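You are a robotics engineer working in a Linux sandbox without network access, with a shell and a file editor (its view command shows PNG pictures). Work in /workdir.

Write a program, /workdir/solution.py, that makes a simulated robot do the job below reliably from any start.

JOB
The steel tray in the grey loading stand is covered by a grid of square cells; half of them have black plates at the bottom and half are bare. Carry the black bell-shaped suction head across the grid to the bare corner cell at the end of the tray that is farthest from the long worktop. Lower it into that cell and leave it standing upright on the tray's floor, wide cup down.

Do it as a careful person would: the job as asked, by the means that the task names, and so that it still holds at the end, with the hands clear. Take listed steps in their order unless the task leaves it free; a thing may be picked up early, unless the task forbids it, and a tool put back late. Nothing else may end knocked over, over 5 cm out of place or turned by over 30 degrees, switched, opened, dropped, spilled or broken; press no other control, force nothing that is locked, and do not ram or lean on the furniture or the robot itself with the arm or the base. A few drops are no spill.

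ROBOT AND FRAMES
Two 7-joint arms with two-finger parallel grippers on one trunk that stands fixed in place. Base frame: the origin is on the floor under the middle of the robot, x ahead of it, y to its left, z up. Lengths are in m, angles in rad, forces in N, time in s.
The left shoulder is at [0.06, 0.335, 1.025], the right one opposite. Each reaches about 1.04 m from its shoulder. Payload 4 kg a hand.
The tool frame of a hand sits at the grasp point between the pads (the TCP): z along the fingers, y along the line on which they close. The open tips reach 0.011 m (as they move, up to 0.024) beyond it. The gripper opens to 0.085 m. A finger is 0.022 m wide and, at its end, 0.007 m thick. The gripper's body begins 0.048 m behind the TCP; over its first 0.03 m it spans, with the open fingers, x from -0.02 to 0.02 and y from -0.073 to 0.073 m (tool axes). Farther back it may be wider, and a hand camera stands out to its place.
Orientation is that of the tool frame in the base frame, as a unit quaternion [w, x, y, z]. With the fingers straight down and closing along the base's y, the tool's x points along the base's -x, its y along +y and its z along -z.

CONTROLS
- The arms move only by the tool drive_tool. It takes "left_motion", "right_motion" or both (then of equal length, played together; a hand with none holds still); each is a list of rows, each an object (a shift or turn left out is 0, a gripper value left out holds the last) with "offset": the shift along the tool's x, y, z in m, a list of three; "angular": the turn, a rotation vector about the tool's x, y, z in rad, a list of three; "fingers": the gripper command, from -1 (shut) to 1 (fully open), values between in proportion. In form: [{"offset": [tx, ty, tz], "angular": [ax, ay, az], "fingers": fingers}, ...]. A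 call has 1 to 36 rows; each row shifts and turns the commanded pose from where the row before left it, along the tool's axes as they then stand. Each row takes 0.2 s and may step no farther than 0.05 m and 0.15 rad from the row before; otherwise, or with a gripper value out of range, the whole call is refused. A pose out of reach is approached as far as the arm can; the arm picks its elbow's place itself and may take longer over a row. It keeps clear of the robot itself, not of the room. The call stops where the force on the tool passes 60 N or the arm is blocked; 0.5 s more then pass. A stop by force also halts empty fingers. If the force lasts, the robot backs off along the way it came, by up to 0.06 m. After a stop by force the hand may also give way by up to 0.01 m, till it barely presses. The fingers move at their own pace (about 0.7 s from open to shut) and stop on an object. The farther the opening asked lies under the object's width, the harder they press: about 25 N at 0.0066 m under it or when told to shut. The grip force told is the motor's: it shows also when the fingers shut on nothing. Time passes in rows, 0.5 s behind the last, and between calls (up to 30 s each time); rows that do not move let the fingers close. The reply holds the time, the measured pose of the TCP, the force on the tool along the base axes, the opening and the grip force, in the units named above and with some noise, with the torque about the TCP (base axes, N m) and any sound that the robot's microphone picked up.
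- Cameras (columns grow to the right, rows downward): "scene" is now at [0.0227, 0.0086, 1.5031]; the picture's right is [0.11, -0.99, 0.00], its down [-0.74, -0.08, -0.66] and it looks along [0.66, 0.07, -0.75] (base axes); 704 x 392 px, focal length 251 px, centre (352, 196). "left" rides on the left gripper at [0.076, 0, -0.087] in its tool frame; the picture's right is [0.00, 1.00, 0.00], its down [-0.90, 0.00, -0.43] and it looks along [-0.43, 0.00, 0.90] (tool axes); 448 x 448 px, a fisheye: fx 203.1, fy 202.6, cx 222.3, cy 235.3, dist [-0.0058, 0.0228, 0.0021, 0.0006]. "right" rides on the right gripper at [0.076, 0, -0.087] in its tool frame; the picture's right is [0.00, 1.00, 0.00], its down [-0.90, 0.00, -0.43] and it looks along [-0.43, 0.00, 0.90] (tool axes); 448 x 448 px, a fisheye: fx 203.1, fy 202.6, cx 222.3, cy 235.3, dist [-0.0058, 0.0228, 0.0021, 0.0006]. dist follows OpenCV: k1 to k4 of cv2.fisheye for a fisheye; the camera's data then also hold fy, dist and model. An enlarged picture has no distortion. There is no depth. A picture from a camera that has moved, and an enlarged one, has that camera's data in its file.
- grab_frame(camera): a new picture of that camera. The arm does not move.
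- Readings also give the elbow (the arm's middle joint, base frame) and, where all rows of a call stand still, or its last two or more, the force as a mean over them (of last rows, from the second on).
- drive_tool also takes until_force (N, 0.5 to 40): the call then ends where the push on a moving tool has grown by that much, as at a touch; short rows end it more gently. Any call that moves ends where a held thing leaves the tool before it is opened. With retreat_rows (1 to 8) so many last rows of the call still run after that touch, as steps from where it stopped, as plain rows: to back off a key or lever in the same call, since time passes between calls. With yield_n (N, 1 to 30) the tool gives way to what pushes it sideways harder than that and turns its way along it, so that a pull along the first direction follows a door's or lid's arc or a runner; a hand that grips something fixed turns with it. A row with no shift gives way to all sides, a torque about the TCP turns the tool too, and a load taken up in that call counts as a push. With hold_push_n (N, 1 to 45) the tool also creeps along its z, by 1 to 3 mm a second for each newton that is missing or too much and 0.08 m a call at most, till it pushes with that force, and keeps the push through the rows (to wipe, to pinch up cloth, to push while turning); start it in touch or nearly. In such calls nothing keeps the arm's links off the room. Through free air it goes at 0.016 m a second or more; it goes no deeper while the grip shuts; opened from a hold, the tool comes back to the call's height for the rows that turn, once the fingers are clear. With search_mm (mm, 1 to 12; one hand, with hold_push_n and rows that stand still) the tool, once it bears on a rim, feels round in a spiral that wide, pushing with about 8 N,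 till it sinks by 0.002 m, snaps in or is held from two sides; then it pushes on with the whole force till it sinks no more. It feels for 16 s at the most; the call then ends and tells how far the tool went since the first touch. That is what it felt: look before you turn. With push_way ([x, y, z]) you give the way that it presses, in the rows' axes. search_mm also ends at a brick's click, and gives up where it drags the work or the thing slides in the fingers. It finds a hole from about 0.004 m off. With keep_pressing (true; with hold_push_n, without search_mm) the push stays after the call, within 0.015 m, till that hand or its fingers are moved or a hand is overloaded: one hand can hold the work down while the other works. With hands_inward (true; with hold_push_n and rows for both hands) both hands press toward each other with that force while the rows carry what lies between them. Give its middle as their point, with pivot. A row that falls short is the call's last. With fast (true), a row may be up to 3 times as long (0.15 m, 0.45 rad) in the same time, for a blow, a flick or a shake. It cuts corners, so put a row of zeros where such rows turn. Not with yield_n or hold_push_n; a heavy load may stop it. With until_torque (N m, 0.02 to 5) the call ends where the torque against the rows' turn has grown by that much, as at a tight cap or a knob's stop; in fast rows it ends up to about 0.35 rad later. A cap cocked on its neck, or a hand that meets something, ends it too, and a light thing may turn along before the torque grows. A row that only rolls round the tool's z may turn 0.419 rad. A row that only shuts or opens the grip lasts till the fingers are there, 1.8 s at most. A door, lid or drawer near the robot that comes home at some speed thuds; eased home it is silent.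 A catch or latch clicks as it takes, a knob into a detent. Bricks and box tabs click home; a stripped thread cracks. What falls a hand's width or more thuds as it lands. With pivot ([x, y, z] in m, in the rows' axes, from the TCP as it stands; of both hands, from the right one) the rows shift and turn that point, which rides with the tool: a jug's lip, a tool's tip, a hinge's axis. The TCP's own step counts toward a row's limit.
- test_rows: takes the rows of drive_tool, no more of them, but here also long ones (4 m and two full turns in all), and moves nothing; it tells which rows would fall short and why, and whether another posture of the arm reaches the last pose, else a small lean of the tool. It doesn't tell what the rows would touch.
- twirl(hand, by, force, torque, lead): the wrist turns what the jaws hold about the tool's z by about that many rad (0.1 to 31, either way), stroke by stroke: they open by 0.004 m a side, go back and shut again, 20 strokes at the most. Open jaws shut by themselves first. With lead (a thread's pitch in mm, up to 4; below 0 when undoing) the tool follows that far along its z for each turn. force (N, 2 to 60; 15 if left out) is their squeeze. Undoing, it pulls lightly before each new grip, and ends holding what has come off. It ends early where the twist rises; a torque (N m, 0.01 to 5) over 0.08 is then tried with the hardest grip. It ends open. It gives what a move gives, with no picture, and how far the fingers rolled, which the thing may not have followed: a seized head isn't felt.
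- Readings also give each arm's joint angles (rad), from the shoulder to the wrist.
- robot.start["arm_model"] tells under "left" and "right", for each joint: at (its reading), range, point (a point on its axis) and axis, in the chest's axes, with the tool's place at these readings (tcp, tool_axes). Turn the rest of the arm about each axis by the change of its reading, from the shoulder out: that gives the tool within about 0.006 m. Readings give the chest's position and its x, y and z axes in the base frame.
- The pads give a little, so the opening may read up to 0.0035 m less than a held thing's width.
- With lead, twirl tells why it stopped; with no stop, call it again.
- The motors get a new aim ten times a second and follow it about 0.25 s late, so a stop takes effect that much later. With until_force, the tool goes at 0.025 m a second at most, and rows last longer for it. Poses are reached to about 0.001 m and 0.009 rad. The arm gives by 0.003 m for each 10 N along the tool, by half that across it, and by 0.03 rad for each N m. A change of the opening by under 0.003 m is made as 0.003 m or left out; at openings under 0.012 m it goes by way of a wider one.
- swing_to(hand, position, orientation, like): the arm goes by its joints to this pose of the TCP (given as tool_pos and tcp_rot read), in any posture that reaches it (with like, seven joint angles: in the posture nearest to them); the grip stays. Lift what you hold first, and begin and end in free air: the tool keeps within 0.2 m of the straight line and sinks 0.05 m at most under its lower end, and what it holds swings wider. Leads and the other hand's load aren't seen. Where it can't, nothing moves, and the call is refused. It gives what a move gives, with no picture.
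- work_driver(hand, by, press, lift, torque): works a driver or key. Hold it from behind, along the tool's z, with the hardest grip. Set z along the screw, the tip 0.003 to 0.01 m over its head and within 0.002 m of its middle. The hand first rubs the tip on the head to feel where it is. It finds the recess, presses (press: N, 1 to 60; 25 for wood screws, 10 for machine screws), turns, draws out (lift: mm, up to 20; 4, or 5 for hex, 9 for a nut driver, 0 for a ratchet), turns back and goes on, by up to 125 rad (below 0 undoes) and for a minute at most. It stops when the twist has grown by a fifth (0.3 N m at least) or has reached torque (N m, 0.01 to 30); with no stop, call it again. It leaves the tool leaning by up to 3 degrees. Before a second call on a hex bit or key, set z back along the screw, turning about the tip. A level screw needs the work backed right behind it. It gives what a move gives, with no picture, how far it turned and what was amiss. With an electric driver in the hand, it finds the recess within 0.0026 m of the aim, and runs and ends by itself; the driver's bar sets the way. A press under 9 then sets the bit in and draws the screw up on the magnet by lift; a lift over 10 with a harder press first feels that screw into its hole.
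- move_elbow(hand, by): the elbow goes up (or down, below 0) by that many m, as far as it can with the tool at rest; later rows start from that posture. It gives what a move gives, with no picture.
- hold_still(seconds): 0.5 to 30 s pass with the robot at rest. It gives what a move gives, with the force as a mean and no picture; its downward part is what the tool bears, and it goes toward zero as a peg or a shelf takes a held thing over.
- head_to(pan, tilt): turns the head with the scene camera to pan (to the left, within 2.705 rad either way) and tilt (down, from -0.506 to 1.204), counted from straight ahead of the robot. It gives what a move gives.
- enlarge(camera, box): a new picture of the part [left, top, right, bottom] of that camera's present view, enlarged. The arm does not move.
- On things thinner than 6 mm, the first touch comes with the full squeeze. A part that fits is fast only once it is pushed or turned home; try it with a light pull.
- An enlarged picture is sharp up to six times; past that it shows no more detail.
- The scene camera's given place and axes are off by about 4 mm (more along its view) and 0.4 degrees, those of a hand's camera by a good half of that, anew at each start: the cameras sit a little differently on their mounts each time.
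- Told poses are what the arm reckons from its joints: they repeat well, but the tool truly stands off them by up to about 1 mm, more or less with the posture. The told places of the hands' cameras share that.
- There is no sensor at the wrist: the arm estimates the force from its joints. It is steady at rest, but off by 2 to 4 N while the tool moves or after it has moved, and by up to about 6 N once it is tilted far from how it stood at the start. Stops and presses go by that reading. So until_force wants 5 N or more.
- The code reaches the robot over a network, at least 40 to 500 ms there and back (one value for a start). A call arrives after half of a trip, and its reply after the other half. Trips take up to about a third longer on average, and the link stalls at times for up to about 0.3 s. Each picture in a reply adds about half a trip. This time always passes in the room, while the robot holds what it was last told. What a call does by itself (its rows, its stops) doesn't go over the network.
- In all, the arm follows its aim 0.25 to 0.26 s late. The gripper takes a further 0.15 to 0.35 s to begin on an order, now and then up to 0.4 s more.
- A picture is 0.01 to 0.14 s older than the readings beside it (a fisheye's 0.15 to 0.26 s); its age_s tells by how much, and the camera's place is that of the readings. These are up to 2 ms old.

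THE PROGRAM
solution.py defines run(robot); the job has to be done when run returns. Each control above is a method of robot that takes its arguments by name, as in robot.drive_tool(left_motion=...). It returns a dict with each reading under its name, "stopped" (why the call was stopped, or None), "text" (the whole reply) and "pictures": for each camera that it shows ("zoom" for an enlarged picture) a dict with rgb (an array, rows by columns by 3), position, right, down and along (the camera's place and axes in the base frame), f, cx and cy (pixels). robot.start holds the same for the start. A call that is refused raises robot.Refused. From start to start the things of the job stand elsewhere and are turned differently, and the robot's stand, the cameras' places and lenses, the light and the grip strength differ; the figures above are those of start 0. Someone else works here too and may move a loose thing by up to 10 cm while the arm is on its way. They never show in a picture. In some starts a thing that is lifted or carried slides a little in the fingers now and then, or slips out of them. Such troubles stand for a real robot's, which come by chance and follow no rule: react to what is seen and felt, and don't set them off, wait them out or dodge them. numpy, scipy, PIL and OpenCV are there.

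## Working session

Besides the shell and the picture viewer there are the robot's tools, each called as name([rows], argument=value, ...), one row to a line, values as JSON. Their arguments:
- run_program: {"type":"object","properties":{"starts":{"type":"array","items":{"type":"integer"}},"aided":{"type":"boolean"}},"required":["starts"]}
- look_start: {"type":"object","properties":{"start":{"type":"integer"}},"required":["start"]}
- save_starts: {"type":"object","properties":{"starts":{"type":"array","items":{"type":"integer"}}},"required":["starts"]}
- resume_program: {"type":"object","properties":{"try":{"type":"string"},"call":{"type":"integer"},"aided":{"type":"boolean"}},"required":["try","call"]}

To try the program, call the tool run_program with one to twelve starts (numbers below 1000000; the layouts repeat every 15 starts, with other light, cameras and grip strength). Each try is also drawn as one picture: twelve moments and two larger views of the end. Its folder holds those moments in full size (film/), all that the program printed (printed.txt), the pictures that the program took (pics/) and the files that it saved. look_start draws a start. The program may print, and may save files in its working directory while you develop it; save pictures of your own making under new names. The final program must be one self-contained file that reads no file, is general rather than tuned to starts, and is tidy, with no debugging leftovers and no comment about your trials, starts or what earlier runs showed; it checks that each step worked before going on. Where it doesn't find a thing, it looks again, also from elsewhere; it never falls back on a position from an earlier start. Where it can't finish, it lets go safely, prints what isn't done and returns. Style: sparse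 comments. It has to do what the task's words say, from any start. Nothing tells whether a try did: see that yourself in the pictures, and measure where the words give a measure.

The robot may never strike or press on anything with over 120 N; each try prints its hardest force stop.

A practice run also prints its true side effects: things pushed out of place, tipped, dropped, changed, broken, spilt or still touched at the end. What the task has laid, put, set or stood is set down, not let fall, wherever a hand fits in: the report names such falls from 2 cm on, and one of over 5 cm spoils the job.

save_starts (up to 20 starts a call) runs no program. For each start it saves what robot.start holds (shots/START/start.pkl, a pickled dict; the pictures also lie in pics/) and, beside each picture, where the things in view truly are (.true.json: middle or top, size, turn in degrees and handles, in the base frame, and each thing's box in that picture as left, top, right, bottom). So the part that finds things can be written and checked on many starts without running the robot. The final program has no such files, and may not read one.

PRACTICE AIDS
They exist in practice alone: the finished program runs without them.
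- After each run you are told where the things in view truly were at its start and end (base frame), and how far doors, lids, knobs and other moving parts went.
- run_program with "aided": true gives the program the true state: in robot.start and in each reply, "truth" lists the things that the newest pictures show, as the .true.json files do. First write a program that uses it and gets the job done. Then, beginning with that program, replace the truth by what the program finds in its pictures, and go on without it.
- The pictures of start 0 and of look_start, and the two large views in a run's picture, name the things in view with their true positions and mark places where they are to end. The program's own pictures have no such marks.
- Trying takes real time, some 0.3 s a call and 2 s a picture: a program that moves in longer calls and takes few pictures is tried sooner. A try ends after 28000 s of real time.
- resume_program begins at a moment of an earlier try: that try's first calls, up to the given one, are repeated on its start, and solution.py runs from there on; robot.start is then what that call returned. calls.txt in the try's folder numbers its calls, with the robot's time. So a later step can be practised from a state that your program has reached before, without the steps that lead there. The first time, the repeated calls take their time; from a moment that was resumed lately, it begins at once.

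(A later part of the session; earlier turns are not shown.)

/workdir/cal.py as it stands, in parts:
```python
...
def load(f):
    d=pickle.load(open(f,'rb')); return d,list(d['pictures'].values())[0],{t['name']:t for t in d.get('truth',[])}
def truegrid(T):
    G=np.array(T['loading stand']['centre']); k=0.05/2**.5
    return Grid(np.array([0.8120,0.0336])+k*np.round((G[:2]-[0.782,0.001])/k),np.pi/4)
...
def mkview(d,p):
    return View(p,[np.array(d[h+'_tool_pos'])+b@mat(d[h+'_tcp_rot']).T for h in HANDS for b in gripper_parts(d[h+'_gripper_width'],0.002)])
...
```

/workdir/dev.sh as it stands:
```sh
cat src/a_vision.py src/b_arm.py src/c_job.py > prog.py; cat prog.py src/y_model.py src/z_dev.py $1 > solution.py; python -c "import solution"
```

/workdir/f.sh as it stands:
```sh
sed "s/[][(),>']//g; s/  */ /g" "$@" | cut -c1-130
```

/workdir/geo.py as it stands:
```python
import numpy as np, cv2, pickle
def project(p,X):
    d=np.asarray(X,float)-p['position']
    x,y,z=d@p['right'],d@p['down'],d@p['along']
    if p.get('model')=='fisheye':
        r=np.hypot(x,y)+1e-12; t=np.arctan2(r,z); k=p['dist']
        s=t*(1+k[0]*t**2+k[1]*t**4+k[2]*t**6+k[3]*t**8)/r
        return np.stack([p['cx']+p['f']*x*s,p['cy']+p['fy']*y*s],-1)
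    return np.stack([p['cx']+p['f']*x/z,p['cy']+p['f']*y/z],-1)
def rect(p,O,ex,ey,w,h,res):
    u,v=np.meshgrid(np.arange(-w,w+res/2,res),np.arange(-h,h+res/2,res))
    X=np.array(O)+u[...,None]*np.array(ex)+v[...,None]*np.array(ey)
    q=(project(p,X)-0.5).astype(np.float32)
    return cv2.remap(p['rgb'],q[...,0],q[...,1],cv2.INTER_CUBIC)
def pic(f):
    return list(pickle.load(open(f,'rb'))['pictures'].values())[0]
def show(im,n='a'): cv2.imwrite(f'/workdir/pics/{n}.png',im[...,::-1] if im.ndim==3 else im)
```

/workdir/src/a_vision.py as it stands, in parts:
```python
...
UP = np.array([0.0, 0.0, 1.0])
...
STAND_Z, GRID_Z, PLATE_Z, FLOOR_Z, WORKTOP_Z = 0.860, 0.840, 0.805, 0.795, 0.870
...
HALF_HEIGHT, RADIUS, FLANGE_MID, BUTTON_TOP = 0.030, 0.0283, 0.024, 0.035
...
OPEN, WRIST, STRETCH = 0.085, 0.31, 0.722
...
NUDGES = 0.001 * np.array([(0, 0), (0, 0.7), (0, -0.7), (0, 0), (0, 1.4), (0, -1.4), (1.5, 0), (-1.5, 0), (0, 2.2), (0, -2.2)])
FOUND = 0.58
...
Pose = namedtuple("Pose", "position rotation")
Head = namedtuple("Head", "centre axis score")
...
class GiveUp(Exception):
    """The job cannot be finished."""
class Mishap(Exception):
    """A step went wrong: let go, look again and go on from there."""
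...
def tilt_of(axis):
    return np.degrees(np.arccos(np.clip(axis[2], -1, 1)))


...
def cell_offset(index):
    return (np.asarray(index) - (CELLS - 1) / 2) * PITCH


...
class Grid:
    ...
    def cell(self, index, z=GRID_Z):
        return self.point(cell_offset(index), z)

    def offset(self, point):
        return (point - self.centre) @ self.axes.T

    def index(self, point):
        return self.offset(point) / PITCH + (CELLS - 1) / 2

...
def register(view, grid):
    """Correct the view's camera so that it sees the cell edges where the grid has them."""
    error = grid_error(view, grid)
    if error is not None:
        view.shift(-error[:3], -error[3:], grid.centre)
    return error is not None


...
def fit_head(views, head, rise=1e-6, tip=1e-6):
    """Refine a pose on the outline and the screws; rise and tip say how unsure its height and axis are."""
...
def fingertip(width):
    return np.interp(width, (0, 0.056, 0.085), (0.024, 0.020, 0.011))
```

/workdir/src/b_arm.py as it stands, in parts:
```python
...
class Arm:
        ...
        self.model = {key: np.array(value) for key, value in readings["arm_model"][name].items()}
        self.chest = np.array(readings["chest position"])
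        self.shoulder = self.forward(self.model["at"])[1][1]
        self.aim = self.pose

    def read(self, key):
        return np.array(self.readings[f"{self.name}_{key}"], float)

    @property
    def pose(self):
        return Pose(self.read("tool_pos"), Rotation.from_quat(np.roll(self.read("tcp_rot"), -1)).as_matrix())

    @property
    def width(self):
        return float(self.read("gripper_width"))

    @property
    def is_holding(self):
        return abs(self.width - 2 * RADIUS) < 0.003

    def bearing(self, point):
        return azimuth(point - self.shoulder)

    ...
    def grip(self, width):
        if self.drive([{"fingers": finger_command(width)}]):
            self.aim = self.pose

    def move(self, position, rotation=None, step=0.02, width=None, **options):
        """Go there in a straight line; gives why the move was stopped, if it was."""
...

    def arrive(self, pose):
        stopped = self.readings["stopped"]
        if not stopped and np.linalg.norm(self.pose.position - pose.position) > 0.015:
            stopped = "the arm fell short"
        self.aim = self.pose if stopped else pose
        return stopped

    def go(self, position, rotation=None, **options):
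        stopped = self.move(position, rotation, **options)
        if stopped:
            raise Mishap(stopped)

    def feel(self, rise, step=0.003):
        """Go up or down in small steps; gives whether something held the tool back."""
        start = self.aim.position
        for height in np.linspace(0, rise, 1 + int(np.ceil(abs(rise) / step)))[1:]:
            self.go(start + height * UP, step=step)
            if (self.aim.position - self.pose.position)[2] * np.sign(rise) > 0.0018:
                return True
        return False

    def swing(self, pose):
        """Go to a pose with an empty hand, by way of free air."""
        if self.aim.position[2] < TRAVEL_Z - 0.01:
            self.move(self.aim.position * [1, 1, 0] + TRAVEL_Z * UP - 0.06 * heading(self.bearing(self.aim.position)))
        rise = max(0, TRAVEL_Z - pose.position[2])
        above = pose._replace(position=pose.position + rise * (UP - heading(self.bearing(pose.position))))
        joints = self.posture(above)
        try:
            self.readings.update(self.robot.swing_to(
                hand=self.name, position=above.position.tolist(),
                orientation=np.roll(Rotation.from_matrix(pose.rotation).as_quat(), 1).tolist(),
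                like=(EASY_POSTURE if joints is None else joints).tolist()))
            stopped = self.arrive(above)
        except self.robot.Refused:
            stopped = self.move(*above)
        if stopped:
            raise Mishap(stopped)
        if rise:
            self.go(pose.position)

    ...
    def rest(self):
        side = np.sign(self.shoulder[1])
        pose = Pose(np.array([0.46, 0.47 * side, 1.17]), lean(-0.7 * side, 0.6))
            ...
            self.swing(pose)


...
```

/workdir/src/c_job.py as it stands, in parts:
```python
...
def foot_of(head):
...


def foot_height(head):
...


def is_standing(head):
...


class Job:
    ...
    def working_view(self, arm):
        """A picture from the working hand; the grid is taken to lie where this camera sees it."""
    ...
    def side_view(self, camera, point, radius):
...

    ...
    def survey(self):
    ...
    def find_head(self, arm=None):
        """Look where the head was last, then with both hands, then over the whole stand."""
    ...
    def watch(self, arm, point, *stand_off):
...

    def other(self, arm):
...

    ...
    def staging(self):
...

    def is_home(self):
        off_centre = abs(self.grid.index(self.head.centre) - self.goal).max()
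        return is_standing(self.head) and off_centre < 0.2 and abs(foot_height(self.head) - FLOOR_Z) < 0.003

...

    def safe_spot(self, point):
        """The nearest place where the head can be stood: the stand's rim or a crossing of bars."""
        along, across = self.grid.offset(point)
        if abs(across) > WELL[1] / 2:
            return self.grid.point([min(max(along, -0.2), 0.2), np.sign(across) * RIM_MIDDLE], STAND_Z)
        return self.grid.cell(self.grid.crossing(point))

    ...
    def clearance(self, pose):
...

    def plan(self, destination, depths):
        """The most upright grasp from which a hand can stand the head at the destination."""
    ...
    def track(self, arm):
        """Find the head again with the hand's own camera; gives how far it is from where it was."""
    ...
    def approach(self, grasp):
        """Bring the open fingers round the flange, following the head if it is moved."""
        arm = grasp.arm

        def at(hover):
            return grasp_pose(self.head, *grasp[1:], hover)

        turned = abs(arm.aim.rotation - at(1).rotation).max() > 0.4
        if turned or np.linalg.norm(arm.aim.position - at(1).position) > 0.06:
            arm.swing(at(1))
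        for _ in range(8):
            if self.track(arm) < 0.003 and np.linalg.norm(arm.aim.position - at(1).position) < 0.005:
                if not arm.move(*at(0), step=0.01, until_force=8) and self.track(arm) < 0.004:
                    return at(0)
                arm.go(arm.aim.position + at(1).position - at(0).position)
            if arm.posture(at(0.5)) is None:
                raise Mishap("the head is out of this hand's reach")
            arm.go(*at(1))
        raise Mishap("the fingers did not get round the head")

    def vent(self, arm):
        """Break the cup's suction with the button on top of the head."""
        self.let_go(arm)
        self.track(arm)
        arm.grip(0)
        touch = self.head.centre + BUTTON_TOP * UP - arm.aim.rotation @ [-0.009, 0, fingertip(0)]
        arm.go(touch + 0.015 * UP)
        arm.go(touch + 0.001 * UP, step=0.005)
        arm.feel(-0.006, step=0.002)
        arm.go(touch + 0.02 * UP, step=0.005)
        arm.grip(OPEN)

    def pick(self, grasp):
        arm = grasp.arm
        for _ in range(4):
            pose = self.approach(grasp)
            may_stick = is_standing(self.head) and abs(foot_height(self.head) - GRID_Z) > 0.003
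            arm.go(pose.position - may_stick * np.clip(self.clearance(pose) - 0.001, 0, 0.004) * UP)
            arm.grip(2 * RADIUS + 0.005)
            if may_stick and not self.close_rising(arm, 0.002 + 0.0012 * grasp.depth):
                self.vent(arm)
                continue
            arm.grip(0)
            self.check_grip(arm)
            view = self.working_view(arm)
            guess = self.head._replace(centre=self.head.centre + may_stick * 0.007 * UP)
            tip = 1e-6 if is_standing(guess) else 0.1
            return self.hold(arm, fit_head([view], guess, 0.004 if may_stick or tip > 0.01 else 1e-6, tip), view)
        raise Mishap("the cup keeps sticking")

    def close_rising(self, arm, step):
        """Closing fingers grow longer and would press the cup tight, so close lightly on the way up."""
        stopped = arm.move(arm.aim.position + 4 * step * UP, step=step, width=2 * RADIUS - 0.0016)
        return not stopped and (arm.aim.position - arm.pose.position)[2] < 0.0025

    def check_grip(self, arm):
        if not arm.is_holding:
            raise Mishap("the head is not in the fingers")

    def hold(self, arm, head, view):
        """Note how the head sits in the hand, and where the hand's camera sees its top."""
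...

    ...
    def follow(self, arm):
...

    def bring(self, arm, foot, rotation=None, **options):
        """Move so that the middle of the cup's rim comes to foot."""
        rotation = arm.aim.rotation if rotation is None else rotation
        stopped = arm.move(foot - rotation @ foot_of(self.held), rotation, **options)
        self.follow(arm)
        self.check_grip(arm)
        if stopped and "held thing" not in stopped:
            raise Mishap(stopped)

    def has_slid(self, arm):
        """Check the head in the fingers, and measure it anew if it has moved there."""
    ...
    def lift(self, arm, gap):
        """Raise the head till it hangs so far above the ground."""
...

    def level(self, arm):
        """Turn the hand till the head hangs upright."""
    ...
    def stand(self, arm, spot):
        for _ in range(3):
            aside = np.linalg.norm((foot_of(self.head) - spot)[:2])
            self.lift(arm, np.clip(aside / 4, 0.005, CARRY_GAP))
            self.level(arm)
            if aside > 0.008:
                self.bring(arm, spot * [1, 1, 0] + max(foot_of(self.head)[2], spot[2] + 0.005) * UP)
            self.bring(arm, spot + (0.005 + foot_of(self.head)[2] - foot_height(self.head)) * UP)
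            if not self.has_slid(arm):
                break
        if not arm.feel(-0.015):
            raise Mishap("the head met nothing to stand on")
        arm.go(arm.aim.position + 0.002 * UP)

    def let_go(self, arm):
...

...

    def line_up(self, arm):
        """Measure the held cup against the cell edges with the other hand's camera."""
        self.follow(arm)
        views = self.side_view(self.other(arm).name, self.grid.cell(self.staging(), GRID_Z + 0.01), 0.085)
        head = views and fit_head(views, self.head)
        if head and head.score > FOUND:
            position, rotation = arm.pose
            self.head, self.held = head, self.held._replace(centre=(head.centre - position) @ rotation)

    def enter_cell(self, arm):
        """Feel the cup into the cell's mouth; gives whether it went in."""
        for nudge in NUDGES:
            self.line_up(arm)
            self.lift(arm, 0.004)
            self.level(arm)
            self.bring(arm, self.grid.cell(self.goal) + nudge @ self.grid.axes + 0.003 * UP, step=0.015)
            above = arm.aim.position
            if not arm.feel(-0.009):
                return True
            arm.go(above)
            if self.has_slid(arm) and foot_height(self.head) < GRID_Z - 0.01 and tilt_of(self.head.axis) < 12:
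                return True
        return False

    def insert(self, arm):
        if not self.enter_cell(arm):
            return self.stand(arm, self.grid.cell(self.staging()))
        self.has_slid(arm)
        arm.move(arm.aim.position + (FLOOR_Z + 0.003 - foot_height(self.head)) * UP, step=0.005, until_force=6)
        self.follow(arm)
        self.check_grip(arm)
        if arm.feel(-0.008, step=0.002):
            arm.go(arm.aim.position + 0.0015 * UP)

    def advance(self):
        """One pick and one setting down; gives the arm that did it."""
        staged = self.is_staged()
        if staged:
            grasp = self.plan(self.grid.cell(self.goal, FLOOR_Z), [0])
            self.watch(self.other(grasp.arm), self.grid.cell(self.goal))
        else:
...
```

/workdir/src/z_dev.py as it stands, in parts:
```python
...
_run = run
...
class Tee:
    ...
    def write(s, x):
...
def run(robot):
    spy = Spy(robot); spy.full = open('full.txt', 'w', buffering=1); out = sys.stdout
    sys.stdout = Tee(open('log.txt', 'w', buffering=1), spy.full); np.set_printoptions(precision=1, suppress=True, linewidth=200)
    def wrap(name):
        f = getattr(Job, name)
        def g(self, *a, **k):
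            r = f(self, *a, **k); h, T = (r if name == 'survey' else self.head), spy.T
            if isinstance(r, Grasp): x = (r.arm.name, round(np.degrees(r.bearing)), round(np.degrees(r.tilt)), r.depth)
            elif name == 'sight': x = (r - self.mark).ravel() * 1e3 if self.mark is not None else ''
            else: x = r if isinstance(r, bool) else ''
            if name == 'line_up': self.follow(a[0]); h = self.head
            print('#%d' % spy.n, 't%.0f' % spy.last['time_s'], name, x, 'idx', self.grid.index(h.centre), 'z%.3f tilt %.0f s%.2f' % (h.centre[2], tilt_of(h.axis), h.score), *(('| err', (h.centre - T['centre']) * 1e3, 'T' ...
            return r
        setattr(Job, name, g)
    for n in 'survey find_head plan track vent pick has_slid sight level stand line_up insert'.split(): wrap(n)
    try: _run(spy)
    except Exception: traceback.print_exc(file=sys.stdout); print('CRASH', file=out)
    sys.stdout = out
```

```bash
cd /workdir && cat > t.py <<'E'
from cal import *
import re,os
for run in sorted(glob.glob('runs/01[23]_start*')):
    L=open(run+'/full.txt').read().split('\n'); ns=[int(m.group(1)) for l in L if (m:=re.match(r'#(\d+) t\d+ line_up',l))]
    for n in ns[::1 if len(ns)<8 else 3]:
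        if not os.path.exists(f'{run}/p{n-2:03d}.pkl'): continue
        d0,p0,T0=load(f'{run}/p{n-2:03d}.pkl'); d1,p1,T=load(f'{run}/p{n:03d}.pkl')
        T={**T0,**T}
        if 'loading stand' not in T: continue
        g=truegrid(T); v0,v1=mkview(d0,p0),mkview(d1,p1); register(v0,g); register(v1,g)
        c=np.array(T['suction head']['centre']); h0=Head(c+[0.001,-0.001,0.002],UP,1)
        out=[]
        for vs in ([v0],[v1],[v0,v1]):
            h=fit_head(vs,h0,0.004,0.1); e=h.centre-c
            out.append('%5.1f %5.1f %5.1f t(%4.1f %4.1f) f(%4.1f %4.1f)'%(*(e@g.axes.T*1e3),e[2]*1e3,*np.degrees(h.axis@g.axes.T),*((foot_of(h)-c)@g.axes.T*1e3)))
        print(run[5:],n,'T',T['suction head']['tilt'],' | '.join(out))
E
python t.py
```

```text
013_start0 99 T 0   0.4  -0.1  -1.1 t( 0.2  0.3) f( 0.3 -0.3) |  -0.2   1.4   3.4 t( 0.4  0.0) f(-0.4  1.4) |   0.6  -0.4   0.3 t( 0.7  0.1) f( 0.3 -0.5)
013_start19 55 T 0   0.5   0.3  -0.4 t( 0.3  0.2) f( 0.3  0.2) |   1.7  -0.4  -0.6 t( 0.4  0.1) f( 1.4 -0.5) |   1.2   0.3   0.8 t( 0.3 -0.0) f( 1.0  0.3)
013_start3 54 T 0   0.7  -0.2  -0.3 t(-0.2  0.1) f( 0.8 -0.3) |   1.5   0.1   0.4 t( 0.1  0.1) f( 1.4  0.0) |   1.1  -0.2   0.4 t(-0.1 -0.1) f( 1.2 -0.2)
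013_start6 65 T 0  -0.2   0.4   0.1 t(-0.0  0.1) f(-0.2  0.4) |   1.1   1.6   0.8 t( 0.2  1.4) f( 1.0  0.9) |   0.6   0.7   0.9 t(-0.2 -0.4) f( 0.7  0.9)
013_start7 151 T 0   0.6   0.1  -1.4 t( 0.1 -0.1) f( 0.5  0.2) |   0.8   1.1   2.3 t( 0.2  0.0) f( 0.7  1.1) |   1.1  -0.2   0.4 t( 0.5 -0.3) f( 0.9 -0.0)
013_start7 175 T 1   0.3  -0.1  -2.1 t(-1.0  0.8) f( 0.8 -0.6) |  -0.6   1.2   1.5 t(-1.3  0.5) f( 0.1  0.9) |   0.3  -0.4  -1.6 t(-0.6  1.2) f( 0.6 -1.0)
013_start7 199 T 2  -0.2   0.3  -1.6 t(-1.7  0.9) f( 0.7 -0.2) |  -0.8   1.2   1.9 t(-2.1  1.0) f( 0.3  0.7) |  -0.3   0.3  -1.4 t(-1.5  0.8) f( 0.5 -0.1)
013_start7 223 T 2   0.6   0.6  -2.3 t(-1.4  1.0) f( 1.3  0.1) |  -0.2   1.6   1.6 t(-2.0  1.4) f( 0.8  0.8) |   0.7   0.3  -1.3 t(-0.9  1.1) f( 1.2 -0.3)
013_start7 270 T 3  -0.6   0.9  -1.9 t(-1.8 -2.2) f( 0.4  2.1) |  -0.9   1.3   1.8 t(-2.1 -2.0) f( 0.2  2.3) |  -0.1   0.4  -0.2 t(-1.2 -1.8) f( 0.5  1.4)
013_start7 297 T 3  -0.6   1.1  -2.9 t(-2.2 -2.1) f( 0.5  2.2) |  -0.9   1.4   1.0 t(-2.6 -1.7) f( 0.4  2.3) |  -0.2   0.4  -1.1 t(-1.5 -1.5) f( 0.6  1.3)
013_start7 324 T 3  -0.2   0.8  -2.9 t(-1.8 -2.2) f( 0.8  2.0) |  -0.4   1.3   1.2 t(-2.0 -2.0) f( 0.6  2.4) |   0.2   0.2  -1.1 t(-1.1 -1.6) f( 0.7  1.0)
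013_start7 374 T 0   0.4   0.7  -2.0 t(-0.1 -0.3) f( 0.5  0.9) |  -0.2   1.4   1.6 t(-0.2  0.1) f(-0.1  1.4) |   0.6   0.0  -0.9 t( 0.4  0.6) f( 0.4 -0.3)
013_start7 397 T 4   0.3   0.4  -2.1 t(-3.0 -0.2) f( 1.9  0.4) |  -0.4   1.0   1.6 t(-3.9 -0.0) f( 1.6  1.0) |   0.6  -0.2  -0.7 t(-2.7  0.4) f( 2.0 -0.4)
013_start7 423 T 2   0.0   0.3  -1.9 t(-1.3 -0.9) f( 0.7  0.8) |  -0.4   0.2   1.0 t(-2.1 -1.2) f( 0.7  0.8) |   0.3  -0.4  -0.1 t(-0.9 -1.5) f( 0.8  0.4)
013_start8 51 T 0  -0.3  -0.4   0.4 t( 0.1  0.1) f(-0.3 -0.4) |   0.9  -0.7  -0.7 t( 0.3 -0.8) f( 0.7 -0.2) |   0.4  -0.0   0.8 t( 0.4 -0.2) f( 0.2  0.1)
013_start8 59 T 0   0.7   0.5  -0.5 t( 0.2 -0.1) f( 0.5  0.6) |   2.2  -1.5  -2.1 t(-0.1 -0.2) f( 2.2 -1.4) |   1.1   0.4   0.4 t( 0.6 -0.3) f( 0.8  0.6)
013_start8 66 T 0   0.1   1.0  -0.5 t( 0.2 -0.2) f(-0.0  1.0) |   2.0  -1.0  -1.5 t( 0.1  0.0) f( 2.0 -1.0) |   0.7   0.7   0.5 t( 0.9 -0.5) f( 0.2  1.0)
```

```bash
cd /workdir && python - <<'E'
import re
p='src/b_arm.py'; s=open(p).read()
old=s[s.index("    def arrive(self, pose):"):s.index("    def go(self")]
new='''    def arrive(self, pose):
        """Keep track of the pose that the next rows start from; gives what kept the arm from this one."""
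        self.aim = self.pose if self.readings["stopped"] else pose
        if np.linalg.norm(self.pose.position - self.aim.position) > 0.015:
            return "the arm fell short"
        return self.readings["stopped"]

    def settle(self):
        """Count further moves from where the tool hangs, so that they make up for sag and drift."""
        position, rotation = self.pose
        self.aim = Pose(position - max(0, self.lag) * UP, rotation)

'''
s=s.replace(old,new)
s=s.replace('''    @property
    def is_holding(self):''','''    @property
    def lag(self):
        """How far the tool is above where it was sent."""
        return (self.pose.position - self.aim.position)[2]

    @property
    def is_holding(self):''')
old=s[s.index("    def feel(self"):s.index("    def swing(self")]
new='''    def feel(self, rise, step=0.003):
        """Go up or down in small steps; if something holds the tool back, ease off and give True."""
        start, lag = self.aim.position, self.lag
        for height in np.linspace(0, rise, 1 + int(np.ceil(abs(rise) / step)))[1:]:
            if self.move(start + height * UP, step=step):
                return True
            if (lag - self.lag) * np.sign(rise) > 0.0022:
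                self.move(self.aim.position + 0.7 * (self.lag - lag) * UP)
                return True
        return False

'''
s=s.replace(old,new)
open(p,'w').write(s)

p='src/c_job.py'; s=open(p).read()
def sub(a,b,new):
    global s
    old=s[s.index(a):s.index(b)] if b else s[s.index(a):]
    s=s.replace(old,new)
sub("    def is_home(self):","    def safe_spot",'''    def stands_near_goal(self, ground, reach):
        aside = abs(self.grid.offset(self.head.centre) - cell_offset(self.goal)).max()
        return is_standing(self.head) and aside < reach and abs(foot_height(self.head) - ground) < 0.003

''')
s=s.replace('''        for _ in range(8):
            if self.track(arm) < 0.003 and np.linalg.norm(arm.aim.position - at(1).position) < 0.005:
''','''        for _ in range(8):
            if self.track(arm) < 0.003 and np.linalg.norm(arm.aim.position - at(1).position) < 0.005:
                arm.aim = arm.pose
''')
sub("    def vent(self","    def check_grip",'''    def vent(self, arm):
        """Break the cup's suction with the button on top of the head."""
        arm.aim = arm.pose
        arm.grip(0)
        touch = self.head.centre + BUTTON_TOP * UP - arm.aim.rotation @ [-0.009, 0, fingertip(0)]
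        arm.go(touch + 0.015 * UP)
        arm.go(touch + 0.001 * UP, step=0.005)
        arm.feel(-0.008, step=0.002)
        arm.go(touch + 0.02 * UP, step=0.005)
        arm.grip(OPEN)

    def pick(self, grasp):
        arm = grasp.arm
        for _ in range(4):
            pose = self.approach(grasp)
            may_stick = is_standing(self.head) and abs(foot_height(self.head) - GRID_Z) > 0.003
            arm.go(pose.position - may_stick * np.clip(self.clearance(pose) - 0.001, 0, 0.004) * UP)
            arm.grip(2 * RADIUS + 0.005)
            if not may_stick or self.pluck(arm, 0.002 + 0.0012 * grasp.depth):
                break
            self.let_go(arm)
            if self.track(arm) < 0.004:
                self.vent(arm)
        else:
            raise Mishap("the cup keeps sticking")
        if not may_stick:
            arm.grip(0)
        self.check_grip(arm)
        view = self.working_view(arm)
        guess = self.head._replace(centre=self.head.centre + may_stick * 0.011 * UP)
        unsure = (0.004, 0.1) if may_stick or not is_standing(guess) else ()
        self.hold(arm, fit_head([view], guess, *unsure), view)

    def pluck(self, arm, step):
        """Take the head off a flat surface; gives False if the cup sticks to it."""
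        # Closing fingers grow longer and would press the cup tight, so they close lightly and on the way up.
        if arm.move(arm.aim.position + 4 * step * UP, step=step, width=2 * RADIUS - 0.0016) or arm.lag < -0.003:
            return False
        arm.grip(0)
        return not arm.feel(0.0045, step=0.0045) and arm.is_holding

''')
s=s.replace('''        """Move so that the middle of the cup's rim comes to foot."""
''','''        """Move so that the middle of the cup's rim comes to foot."""
        arm.settle()
''')
s=s.replace('''            raise Mishap("the head met nothing to stand on")
        arm.go(arm.aim.position + 0.002 * UP)
''','''            raise Mishap("the head met nothing to stand on")
''')
sub("    def line_up(self",None,'''    def line_up(self, arm):
        """Measure the held cup against the cell edges with the cameras of both hands."""
        self.follow(arm)
        views = [self.working_view(arm)]
        views += self.side_view(self.other(arm).name, self.grid.cell(self.staging(), GRID_Z + 0.01), 0.085)
        head = fit_head(views, self.head, 0.001, 0.05)
        if head.score > FOUND:
            self.hold(arm, head, views[0])

    def enter_cell(self, arm):
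        """Feel the cup into the cell's mouth; gives whether it went in."""
        for nudge in NUDGES:
            self.line_up(arm)
            self.lift(arm, 0.004)
            self.level(arm)
            mouth = self.grid.cell(self.goal, GRID_Z + 0.003) + nudge @ self.grid.axes
            for _ in range(3):
                self.bring(arm, mouth, step=0.015)
                if np.linalg.norm((foot_of(self.head) - mouth)[:2]) < 0.0005:
                    break
            if not arm.feel(-0.009):
                return True
            arm.go(arm.aim.position + 0.004 * UP)
            if self.has_slid(arm) and foot_height(self.head) < GRID_Z - 0.01 and tilt_of(self.head.axis) < 12:
                return True
        return False

    def seat(self, arm):
        """Lower the head inside the cell and stand it in the middle of the floor."""
        self.has_slid(arm)
        middle = self.grid.cell(self.goal, FLOOR_Z + 0.004)
        arm.move(arm.aim.position + (middle[2] - foot_height(self.head)) * UP, step=0.005, until_force=7)
        self.follow(arm)
        self.check_grip(arm)
        aside = (middle - foot_of(self.head)) * [1, 1, 0]
        if np.linalg.norm(aside) > 0.003:
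            self.bring(arm, foot_of(self.head) + aside, step=0.003, until_force=10)
        if not arm.feel(min(FLOOR_Z - foot_height(self.head), 0) - 0.009, step=0.0025):
            raise Mishap("the head did not meet the tray's floor")

    def insert(self, arm):
        if self.enter_cell(arm):
            self.seat(arm)
        else:
            self.stand(arm, self.grid.cell(self.staging()))

    def put_down(self, arm):
        """Set down whatever the hand still holds, right where it is."""
        if arm.is_holding and arm.lag < 0.003:
            arm.move(arm.aim.position - 0.08 * UP, step=0.003, until_force=6)

    def next_step(self):
        """The next grasp and what to do with it; the other hand makes way or watches."""
        floor = self.grid.cell(self.goal, FLOOR_Z)
        if self.stands_near_goal(FLOOR_Z, 0.02):
            grasp, step = self.plan(floor, [0]), self.seat
        elif self.stands_near_goal(GRID_Z, 0.052):
            grasp, step = self.plan(floor, [0]), self.insert
        elif is_standing(self.head) and foot_height(self.head) > GRID_Z - 0.003:
            grasp, step = self.plan(self.grid.cell(self.staging()), [1]), self.carry
        else:
            grasp, step = self.plan(self.safe_spot(self.head.centre), [0, 0.3, 0.6, 1]), self.carry
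        if step == self.carry:
            self.other(grasp.arm).rest()
        else:
            self.watch(self.other(grasp.arm), floor)
        return grasp, step

    def advance(self):
        """One pick, one setting down and a look at what came of it."""
        grasp, step = self.next_step()
        try:
            self.pick(grasp)
            step(grasp.arm)
        except Mishap as mishap:
            print(f"Looking again: {mishap}")
            self.put_down(grasp.arm)
        self.let_go(grasp.arm)
        self.find_head(grasp.arm)

    def work(self):
        self.head = self.survey()
        if self.head.score < FOUND:
            self.find_head()
        slack = 0.004
        for _ in range(20):
            if self.stands_near_goal(FLOOR_Z, slack):
                return
            if self.stands_near_goal(FLOOR_Z, 0.02):
                slack *= 2.3
            self.advance()
        raise GiveUp("too many tries went wrong")

    def stand_back(self):
        for arm in self.arms:
            try:
                if arm.width < OPEN - 0.005:
                    self.put_down(arm)
                    self.let_go(arm)
                arm.rest()
            except (Mishap, self.robot.Refused) as reason:
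                print(f"The {arm.name} hand stays where it is: {reason}")


def run(robot):
    job = Job(robot)
    try:
        job.work()
        print("The suction head stands in the bare corner cell.")
    except (GiveUp, Mishap, robot.Refused) as reason:
        print(f"Not done, the suction head does not stand in the corner cell: {reason}")
    finally:
        job.stand_back()
''')
open(p,'w').write(s)

p='src/z_dev.py'; s=open(p).read()
s=s.replace("    try: _run(spy)","""    _feel = Arm.feel
    def feel(self, rise, step=0.003):
        lag = self.lag; lags = []; mv = self.move
        def m(*a, **k):
            r = mv(*a, **k); lags.append((self.lag - lag) * 1e3); return r
        self.move = m; r = _feel(self, rise, step); del self.move
        print('#%d' % spy.n, 'feel', self.name[0], '%.1f' % (rise * 1e3), 'lag0 %.1f' % (lag * 1e3), np.array(lags), r, file=spy.full); return r
    Arm.feel = feel
    try: _run(spy)""").replace("line_up insert","line_up seat")
open(p,'w').write(s)
E
sh dev.sh; cat > lg.sh <<'E'
for d in runs/$1_start*; do echo "== $d $(grep -o 't [0-9.]* ' $d/full.txt | tail -1) probes $(grep -c line_up $d/log.txt) picks $(grep -c ' pick ' $d/log.txt) vents $(grep -c ' vent ' $d/log.txt) slid $(grep -c 'head slid' $d/log.txt)"; grep -e Looking -e 'Not done' -e Error -e 'hand stays' -e 'hand looks' $d/log.txt | cut -c1-110; done
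E
```

```text
(no output)
```

run_program(starts=[7,6,0,12,13,15,16,18], aided=true)

```text
start 7: the program ran to its end; ended at 166 s after 137 calls; force stops 0; side effects: none; picture: runs/014_start7/film.png
truly, at the start (base frame, m): suction head middle [0.694, 0.261, 0.89], turned -38.0 degrees; first outer open grid cell top [0.728, -0.188, 0.795], turned 135.0 degrees; loading stand middle [0.746, -0.034, 0.43], turned 135.0 degrees; disc deburrer plug middle [0.286, 0.431, 0.912], turned 135.0 degrees; disc deburrer cord middle [0.321, 0.489, 0.896]; black nest plate middle [0.662, -0.026, 0.8], turned 135.0 degrees; abrasive disc middle [0.21, 0.564, 0.961], turned to 0.0 degrees (shut 0.0, open 360.0)
truly, at the end (base frame, m): suction head middle [0.729, -0.188, 0.825], turned -65.0 degrees; first outer open grid cell top [0.728, -0.188, 0.795], turned 135.0 degrees; loading stand middle [0.746, -0.034, 0.43], turned 135.0 degrees; machined bush middle [0.454, 0.606, 0.902], turned 135.0 degrees; disc deburrer plug middle [0.286, 0.431, 0.912], turned 135.0 degrees; disc deburrer cord middle [0.321, 0.489, 0.896]; machined bush middle [0.502, 0.654, 0.902], turned 135.0 degrees; red-ringed short bush middle [0.408, 0.652, 0.902], turned 135.0 degrees; finished part carrier middle [0.431, 0.629, 0.876], turned 135.0 degrees; abrasive disc middle [0.21, 0.564, 0.961], turned to 0.0 degrees (shut 0.0, open 360.0); machined bush middle [0.456, 0.7, 0.902], turned 135.0 degrees; square cover plate middle [0.71, 0.625, 0.871], turned 131.0 degrees; square cover plate middle [0.786, 0.552, 0.871], turned 136.0 degrees
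truly, parts that move: abrasive disc turns from 0 (shut) to 360 (open) degrees: 0 at the start, 0 to 0 on the way, 0 at the end; vent button slides from 0 (shut) to 3 (open) mm: -0 at the start, -0 to 3 on the way, -0 at the end; sliding carrier plate slides from 0 (shut) to 240 (open) mm: 0 at the start, 0 to 0 on the way, 0 at the end

start 6: the program ran to its end; ended at 107 s after 73 calls; force stops 0; side effects: none; picture: runs/014_start6/film.png
truly, at the start (base frame, m): suction head middle [0.671, 0.291, 0.89], turned 14.0 degrees; first outer open grid cell top [0.728, -0.188, 0.795], turned 135.0 degrees; loading stand middle [0.746, -0.034, 0.43], turned 135.0 degrees; vent button middle [0.671, 0.291, 0.922], slid to -0.0 (shut 0.0, open 0.003); disc deburrer plug middle [0.286, 0.431, 0.912], turned 135.0 degrees; disc deburrer cord middle [0.321, 0.489, 0.896]; black nest plate middle [0.662, -0.026, 0.8], turned 135.0 degrees
truly, at the end (base frame, m): suction head middle [0.728, -0.188, 0.825], turned -23.0 degrees; first outer open grid cell top [0.728, -0.188, 0.795], turned 135.0 degrees; loading stand middle [0.746, -0.034, 0.43], turned 135.0 degrees; machined bush middle [0.454, 0.606, 0.902], turned 135.0 degrees; disc deburrer plug middle [0.286, 0.431, 0.912], turned 135.0 degrees; disc deburrer cord middle [0.321, 0.489, 0.896]; machined bush middle [0.502, 0.654, 0.902], turned 135.0 degrees; red-ringed short bush middle [0.408, 0.652, 0.902], turned 135.0 degrees; finished part carrier middle [0.431, 0.629, 0.876], turned 135.0 degrees; abrasive disc middle [0.21, 0.564, 0.961], turned to 0.0 degrees (shut 0.0, open 360.0); machined bush middle [0.456, 0.7, 0.902], turned 135.0 degrees; square cover plate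 middle [0.653, 0.569, 0.871], turned 131.0 degrees; square cover plate middle [0.729, 0.496, 0.871], turned 136.0 degrees
truly, parts that move: vent button slides from 0 (shut) to 3 (open) mm: -0 at the start, -0 to -0 on the way, -0 at the end; abrasive disc turns from 0 (shut) to 360 (open) degrees: 0 at the start, 0 to 0 on the way, 0 at the end; sliding carrier plate slides from 0 (shut) to 240 (open) mm: 0 at the start, 0 to 0 on the way, 0 at the end

start 0: the program ran to its end; ended at 217 s after 147 calls; force stops 0; side effects: none; picture: runs/014_start0/film.png
truly, at the start (base frame, m): suction head middle [0.677, 0.285, 0.89], turned 73.0 degrees; first outer open grid cell top [0.764, -0.153, 0.795], turned 135.0 degrees; loading stand middle [0.782, 0.001, 0.43], turned 135.0 degrees; disc deburrer plug middle [0.321, 0.467, 0.912], turned 135.0 degrees; black nest plate middle [0.697, 0.009, 0.8], turned 135.0 degrees; disc deburrer cord middle [0.357, 0.524, 0.896]
truly, at the end (base frame, m): suction head middle [0.764, -0.151, 0.825], turned 45.0 degrees; first outer open grid cell top [0.764, -0.153, 0.795], turned 135.0 degrees; loading stand middle [0.782, 0.001, 0.43], turned 135.0 degrees; disc deburrer plug middle [0.321, 0.467, 0.912], turned 135.0 degrees; disc deburrer cord middle [0.357, 0.524, 0.896]; machined bush middle [0.49, 0.642, 0.902], turned 135.0 degrees; abrasive disc middle [0.245, 0.599, 0.961], turned to 0.0 degrees (shut 0.0, open 360.0); red-ringed short bush middle [0.444, 0.688, 0.902], turned 135.0 degrees; finished part carrier middle [0.467, 0.665, 0.876], turned 135.0 degrees; machined bush middle [0.537, 0.689, 0.902], turned 135.0 degrees; square cover plate middle [0.629, 0.61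, 0.871], turned 131.0 degrees; machined bush middle [0.491, 0.735, 0.902], turned 135.0 degrees; square cover plate middle [0.704, 0.537, 0.871], turned 136.0 degrees
truly, parts that move: abrasive disc turns from 0 (shut) to 360 (open) degrees: 0 at the start, 0 to 0 on the way, 0 at the end; vent button slides from 0 (shut) to 3 (open) mm: -0 at the start, -0 to 3 on the way, -0 at the end; sliding carrier plate slides from 0 (shut) to 240 (open) mm: 0 at the start, 0 to 0 on the way, 0 at the end

start 12: the program ran to its end; ended at 286 s after 263 calls; force stops 0; side effects: none; picture: runs/014_start12/film.png
truly, at the start (base frame, m): suction head middle [0.646, 0.251, 0.89], turned -55.0 degrees; first outer open grid cell top [0.728, -0.188, 0.795], turned 135.0 degrees; loading stand middle [0.746, -0.034, 0.43], turned 135.0 degrees; disc deburrer plug middle [0.286, 0.431, 0.912], turned 135.0 degrees; vent button middle [0.646, 0.251, 0.922], slid to -0.0 (shut 0.0, open 0.003); black nest plate middle [0.662, -0.026, 0.8], turned 135.0 degrees
truly, at the end (base frame, m): suction head middle [0.73, -0.196, 0.825], turned -85.0 degrees; first outer open grid cell top [0.728, -0.188, 0.795], turned 135.0 degrees; loading stand middle [0.746, -0.034, 0.43], turned 135.0 degrees; machined bush middle [0.454, 0.606, 0.902], turned 135.0 degrees; disc deburrer plug middle [0.286, 0.431, 0.912], turned 135.0 degrees; disc deburrer cord middle [0.321, 0.489, 0.896]; machined bush middle [0.502, 0.654, 0.902], turned 135.0 degrees; red-ringed short bush middle [0.408, 0.652, 0.902], turned 135.0 degrees; finished part carrier middle [0.431, 0.629, 0.876], turned 135.0 degrees; abrasive disc middle [0.21, 0.564, 0.961], turned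 to 0.0 degrees (shut 0.0, open 360.0); machined bush middle [0.456, 0.7, 0.902], turned 135.0 degrees; square cover plate middle [0.663, 0.578, 0.871], turned 131.0 degrees; square cover plate middle [0.738, 0.505, 0.871], turned 136.0 degrees
truly, parts that move: vent button slides from 0 (shut) to 3 (open) mm: -0 at the start, -0 to 3 on the way, -0 at the end; abrasive disc turns from 0 (shut) to 360 (open) degrees: 0 at the start, 0 to 0 on the way, 0 at the end; sliding carrier plate slides from 0 (shut) to 240 (open) mm: 0 at the start, 0 to 0 on the way, 0 at the end

start 13: the program ran to its end; ended at 131 s after 78 calls; force stops 0; side effects: none; picture: runs/014_start13/film.png
truly, at the start (base frame, m): suction head middle [0.585, 0.202, 0.89], turned 70.0 degrees; first outer open grid cell top [0.764, -0.153, 0.795], turned 135.0 degrees; loading stand middle [0.782, 0.001, 0.43], turned 135.0 degrees; vent button middle [0.585, 0.202, 0.922], slid to -0.0 (shut 0.0, open 0.003); disc deburrer plug middle [0.321, 0.467, 0.912], turned 135.0 degrees; disc deburrer cord middle [0.357, 0.524, 0.896]
truly, at the end (base frame, m): suction head middle [0.764, -0.152, 0.825], turned 43.0 degrees; first outer open grid cell top [0.764, -0.153, 0.795], turned 135.0 degrees; loading stand middle [0.782, 0.001, 0.43], turned 135.0 degrees; disc deburrer plug middle [0.321, 0.467, 0.912], turned 135.0 degrees; disc deburrer cord middle [0.357, 0.524, 0.896]; machined bush middle [0.49, 0.642, 0.902], turned 135.0 degrees; abrasive disc middle [0.245, 0.599, 0.961], turned to 0.0 degrees (shut 0.0, open 360.0); red-ringed short bush middle [0.444, 0.688, 0.902], turned 135.0 degrees; finished part carrier middle [0.467, 0.665, 0.876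], turned 135.0 degrees; machined bush middle [0.537, 0.689, 0.902], turned 135.0 degrees; square cover plate middle [0.617, 0.622, 0.871], turned 131.0 degrees; machined bush middle [0.491, 0.735, 0.902], turned 135.0 degrees; square cover plate middle [0.693, 0.549, 0.871], turned 136.0 degrees
truly, parts that move: vent button slides from 0 (shut) to 3 (open) mm: -0 at the start, -0 to -0 on the way, -0 at the end; abrasive disc turns from 0 (shut) to 360 (open) degrees: 0 at the start, 0 to 0 on the way, 0 at the end; sliding carrier plate slides from 0 (shut) to 240 (open) mm: 0 at the start, 0 to 0 on the way, 0 at the end

start 15: the program ran to its end; ended at 171 s after 121 calls; force stops 0; side effects: none; picture: runs/014_start15/film.png
truly, at the start (base frame, m): suction head middle [0.677, 0.285, 0.89], turned 73.0 degrees; first outer open grid cell top [0.764, -0.153, 0.795], turned 135.0 degrees; loading stand middle [0.782, 0.001, 0.43], turned 135.0 degrees; disc deburrer plug middle [0.321, 0.467, 0.912], turned 135.0 degrees; disc deburrer cord middle [0.357, 0.524, 0.896]; black nest plate middle [0.697, 0.009, 0.8], turned 135.0 degrees
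truly, at the end (base frame, m): suction head middle [0.765, -0.059, 0.835], turned 145.0 degrees; first outer open grid cell top [0.764, -0.153, 0.795], turned 135.0 degrees; loading stand middle [0.782, 0.001, 0.43], turned 135.0 degrees; disc deburrer plug middle [0.321, 0.467, 0.912], turned 135.0 degrees; disc deburrer cord middle [0.357, 0.524, 0.896]; machined bush middle [0.49, 0.642, 0.902], turned 135.0 degrees; abrasive disc middle [0.245, 0.599, 0.961], turned to 0.0 degrees (shut 0.0, open 360.0); red-ringed short bush middle [0.444, 0.688, 0.902], turned 135.0 degrees; finished part carrier middle [0.467, 0.665, 0.876], turned 135.0 degrees; machined bush middle [0.537, 0.689, 0.902], turned 135.0 degrees; square cover plate middle [0.629, 0.61, 0.871], turned 131.0 degrees; machined bush middle [0.491, 0.735, 0.902], turned 135.0 degrees; square cover plate middle [0.704, 0.537, 0.871], turned 136.0 degrees
truly, parts that move: abrasive disc turns from 0 (shut) to 360 (open) degrees: 0 at the start, 0 to 0 on the way, 0 at the end; vent button slides from 0 (shut) to 3 (open) mm: -0 at the start, -0 to -0 on the way, -0 at the end; sliding carrier plate slides from 0 (shut) to 240 (open) mm: 0 at the start, 0 to 0 on the way, 0 at the end

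start 16: the program ran to its end; ended at 132 s after 90 calls; force stops 0; side effects: none; picture: runs/014_start16/film.png
truly, at the start (base frame, m): suction head middle [0.742, 0.293, 0.89], turned -102.0 degrees; first outer open grid cell top [0.764, -0.224, 0.795], turned 135.0 degrees; loading stand middle [0.782, -0.07, 0.43], turned 135.0 degrees; disc deburrer plug middle [0.321, 0.396, 0.912], turned 135.0 degrees; disc deburrer cord middle [0.357, 0.453, 0.896]; abrasive disc middle [0.245, 0.528, 0.961], turned to 0.0 degrees (shut 0.0, open 360.0); machined bush middle [0.49, 0.571, 0.902], turned 135.0 degrees
truly, at the end (base frame, m): suction head middle [0.764, -0.224, 0.825], turned -135.0 degrees; first outer open grid cell top [0.764, -0.224, 0.795], turned 135.0 degrees; loading stand middle [0.782, -0.07, 0.43], turned 135.0 degrees; machined bush middle [0.49, 0.571, 0.902], turned 135.0 degrees; disc deburrer cord middle [0.357, 0.453, 0.896]; disc deburrer plug middle [0.321, 0.396, 0.912], turned 135.0 degrees; abrasive disc middle [0.245, 0.528, 0.961], turned to 0.0 degrees (shut 0.0, open 360.0); red-ringed short bush middle [0.444, 0.617, 0.902], turned 135.0 degrees; finished part carrier middle [0.467, 0.594, 0.876], turned 135.0 degrees; machined bush middle [0.537, 0.619, 0.902], turned 135.0 degrees; machined bush middle [0.491, 0.665, 0.902], turned 135.0 degrees; square cover plate middle [0.73, 0.575, 0.871], turned 131.0 degrees; parts scale middle [0.375, 0.785, 0.879], turned 135.0 degrees
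truly, parts that move: abrasive disc turns from 0 (shut) to 360 (open) degrees: 0 at the start, 0 to 0 on the way, 0 at the end; vent button slides from 0 (shut) to 3 (open) mm: -0 at the start, -0 to -0 on the way, -0 at the end; sliding carrier plate slides from 0 (shut) to 240 (open) mm: 0 at the start, 0 to 0 on the way, 0 at the end

start 18: the program ran to its end; ended at 101 s after 78 calls; force stops 0; side effects: none; picture: runs/014_start18/film.png
truly, at the start (base frame, m): suction head middle [0.518, 0.16, 0.89], turned -33.0 degrees; first outer open grid cell top [0.693, -0.153, 0.795], turned 135.0 degrees; loading stand middle [0.711, 0.001, 0.43], turned 135.0 degrees; vent button middle [0.518, 0.16, 0.922], slid to -0.0 (shut 0.0, open 0.003); disc deburrer plug middle [0.25, 0.467, 0.912], turned 135.0 degrees; black nest plate middle [0.626, 0.009, 0.8], turned 135.0 degrees; disc deburrer cord middle [0.286, 0.524, 0.896]
truly, at the end (base frame, m): suction head middle [0.694, -0.152, 0.825], turned -59.0 degrees; first outer open grid cell top [0.693, -0.153, 0.795], turned 135.0 degrees; loading stand middle [0.711, 0.001, 0.43], turned 135.0 degrees; machined bush middle [0.419, 0.642, 0.902], turned 135.0 degrees; disc deburrer plug middle [0.25, 0.467, 0.912], turned 135.0 degrees; disc deburrer cord middle [0.286, 0.524, 0.896]; square cover plate middle [0.615, 0.553, 0.871], turned 131.0 degrees; machined bush middle [0.467, 0.689, 0.902], turned 135.0 degrees; finished part carrier middle [0.396, 0.665, 0.876], turned 135.0 degrees; red-ringed short bush middle [0.373, 0.688, 0.902], turned 135.0 degrees; abrasive disc middle [0.175, 0.599, 0.961], turned to 0.0 degrees (shut 0.0, open 360.0); square cover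 plate middle [0.691, 0.48, 0.871], turned 136.0 degrees; machined bush middle [0.421, 0.735, 0.902], turned 135.0 degrees
truly, parts that move: vent button slides from 0 (shut) to 3 (open) mm: -0 at the start, -0 to -0 on the way, -0 at the end; abrasive disc turns from 0 (shut) to 360 (open) degrees: 0 at the start, 0 to 0 on the way, 0 at the end; sliding carrier plate slides from 0 (shut) to 240 (open) mm: 0 at the start, 0 to 0 on the way, 0 at the end
```

```bash
cd /workdir && sh lg.sh 014; sh f.sh runs/014_start15/log.txt; echo; sh f.sh runs/014_start12/log.txt | grep -v line_up
```

```text
== runs/014_start0 t 217.2  probes 1 picks 3 vents 1 slid 1
Looking again: the head is out of this hand's reach
== runs/014_start12 t 286.0  probes 1 picks 4 vents 4 slid 2
Looking again: the head is not where it was
Looking again: the head did not meet the tray's floor
== runs/014_start13 t 131.2  probes 1 picks 2 vents 0 slid 0
== runs/014_start15 t 151.5  probes 0 picks 2 vents 0 slid 0
Looking again: the head is not where it was
Looking again: the arm fell short
Not done, the suction head does not stand in the corner cell: the suction head was not found
== runs/014_start16 t 131.9  probes 1 picks 2 vents 0 slid 1
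== runs/014_start18 t 100.8  probes 1 picks 2 vents 0 slid 0
== runs/014_start6 t 107.0  probes 1 picks 2 vents 0 slid 1
Looking again: the head is not in the fingers
== runs/014_start7 t 165.6  probes 1 picks 3 vents 1 slid 2
#5 t10 survey idx 3.7 5.7 z0.890 tilt 0 s0.75 | err -7. 0.7 -0. T 0
#5 t10 plan left -5 27 1 idx 3.7 5.7 z0.890 tilt 0 s0.75 | err -7. 0.7 -0. T 0
#18 t31 pick idx 3.8 5.7 z0.903 tilt 2 s0.90 | err 0.4 -2.3 0.4 T 0
#47 t57 find_head idx 0.5 0.5 z0.870 tilt 0 s0.95 | err -0.1 -1.3 0. T 0
#47 t57 plan right 18 12 0 idx 0.5 0.5 z0.870 tilt 0 s0.95 | err -0.1 -1.3 0. T 0
Looking again: the head is not where it was
#68 t88 find_head idx 1.2 -0.2 z0.834 tilt 22 s0.92 | err 0.7 -1.2 1.1 T 22
#68 t88 plan right 32 22 0 idx 1.2 -0.2 z0.834 tilt 22 s0.92 | err 0.7 -1.2 1.1 T 22
#78 t111 pick idx 1.2 -0.2 z0.833 tilt 21 s0.91 | err 2.6 -1.6 0.3 T 21
Looking again: the arm fell short
Not done the suction head does not stand in the corner cell: the suction head was not found

#5 t10 survey idx 3.8 5.7 z0.890 tilt 0 s0.81 | err 13.3 -2.2 0. T 0
#5 t10 plan left -8 27 1 idx 3.8 5.7 z0.890 tilt 0 s0.81 | err 13.3 -2.2 0. T 0
#18 t29 pick idx 3.8 5.7 z0.906 tilt 1 s0.87 | err -0.8 -0.7 0.2 T 0
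The head slid in the left hand.
#22 t32 has_slid True idx 2.7 5.7 z0.893 tilt 5 s0.92 | err -4.3 -0.7 -0.7 T 3
The head slid in the left hand.
#26 t36 has_slid True idx 2.6 5.7 z0.895 tilt 18 s0.92 | err -8.9 0.8 2.7 T 3
#39 t47 find_head idx 2.8 5.5 z0.890 tilt 0 s0.90 | err -1. -0.5 0. T 0
#39 t47 plan right 44 17 1 idx 2.8 5.5 z0.890 tilt 0 s0.90 | err -1. -0.5 0. T 0
#63 t87 vent idx 2.8 5.2 z0.890 tilt 0 s0.89 | err -0. 0.2 -0. T 0
#85 t112 vent idx 2.8 5.4 z0.890 tilt 0 s0.87 | err -0.2 0.2 -0. T 0
#96 t122 pick idx 2.8 5.2 z0.892 tilt 0 s0.87 | err -0.5 -0.4 -7.5 T 0
#125 t144 find_head idx 0.5 0.5 z0.870 tilt 0 s0.65 | err -4.1 -7.5 0. T 0
#125 t144 plan right 16 12 0 idx 0.5 0.5 z0.870 tilt 0 s0.65 | err -4.1 -7.5 0. T 0
#136 t158 pick idx 0.5 0.5 z0.870 tilt 0 s0.90 | err -1.2 -0.3 -0. T 0
#151 t170 seat idx 0. -0. z0.830 tilt 0 s0.94 | err -0.8 0.5 5.4 T 0
#167 t183 find_head idx -0.1 -0.2 z0.825 tilt 0 s0.84 | err -2.4 -9. -0. T 0
#167 t183 plan right 11 12 0 idx -0.1 -0.2 z0.825 tilt 0 s0.84 | err -2.4 -9. -0. T 0
Looking again: the head is not where it was
#181 t198 find_head idx -0.1 -0.2 z0.825 tilt 0 s0.90 | err -1. -0.2 0. T 0
#181 t198 plan right 11 12 0 idx -0.1 -0.2 z0.825 tilt 0 s0.90 | err -1. -0.2 0. T 0
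#208 t226 vent idx -0.1 -0.2 z0.825 tilt 0 s0.92 | err -1.8 0.7 -0. T 0
#233 t252 vent idx -0.1 -0.1 z0.825 tilt 0 s0.92 | err -0.9 0.6 -0. T 0
#244 t262 pick idx -0. -0. z0.827 tilt 1 s0.88 | err -2. 0.5 -7.5 T 0
Looking again: the head did not meet the trays floor
#259 t272 find_head idx -0.1 -0.1 z0.825 tilt 0 s0.91 | err -1. -0. 0. T 0
The suction head stands in the bare corner cell.
```

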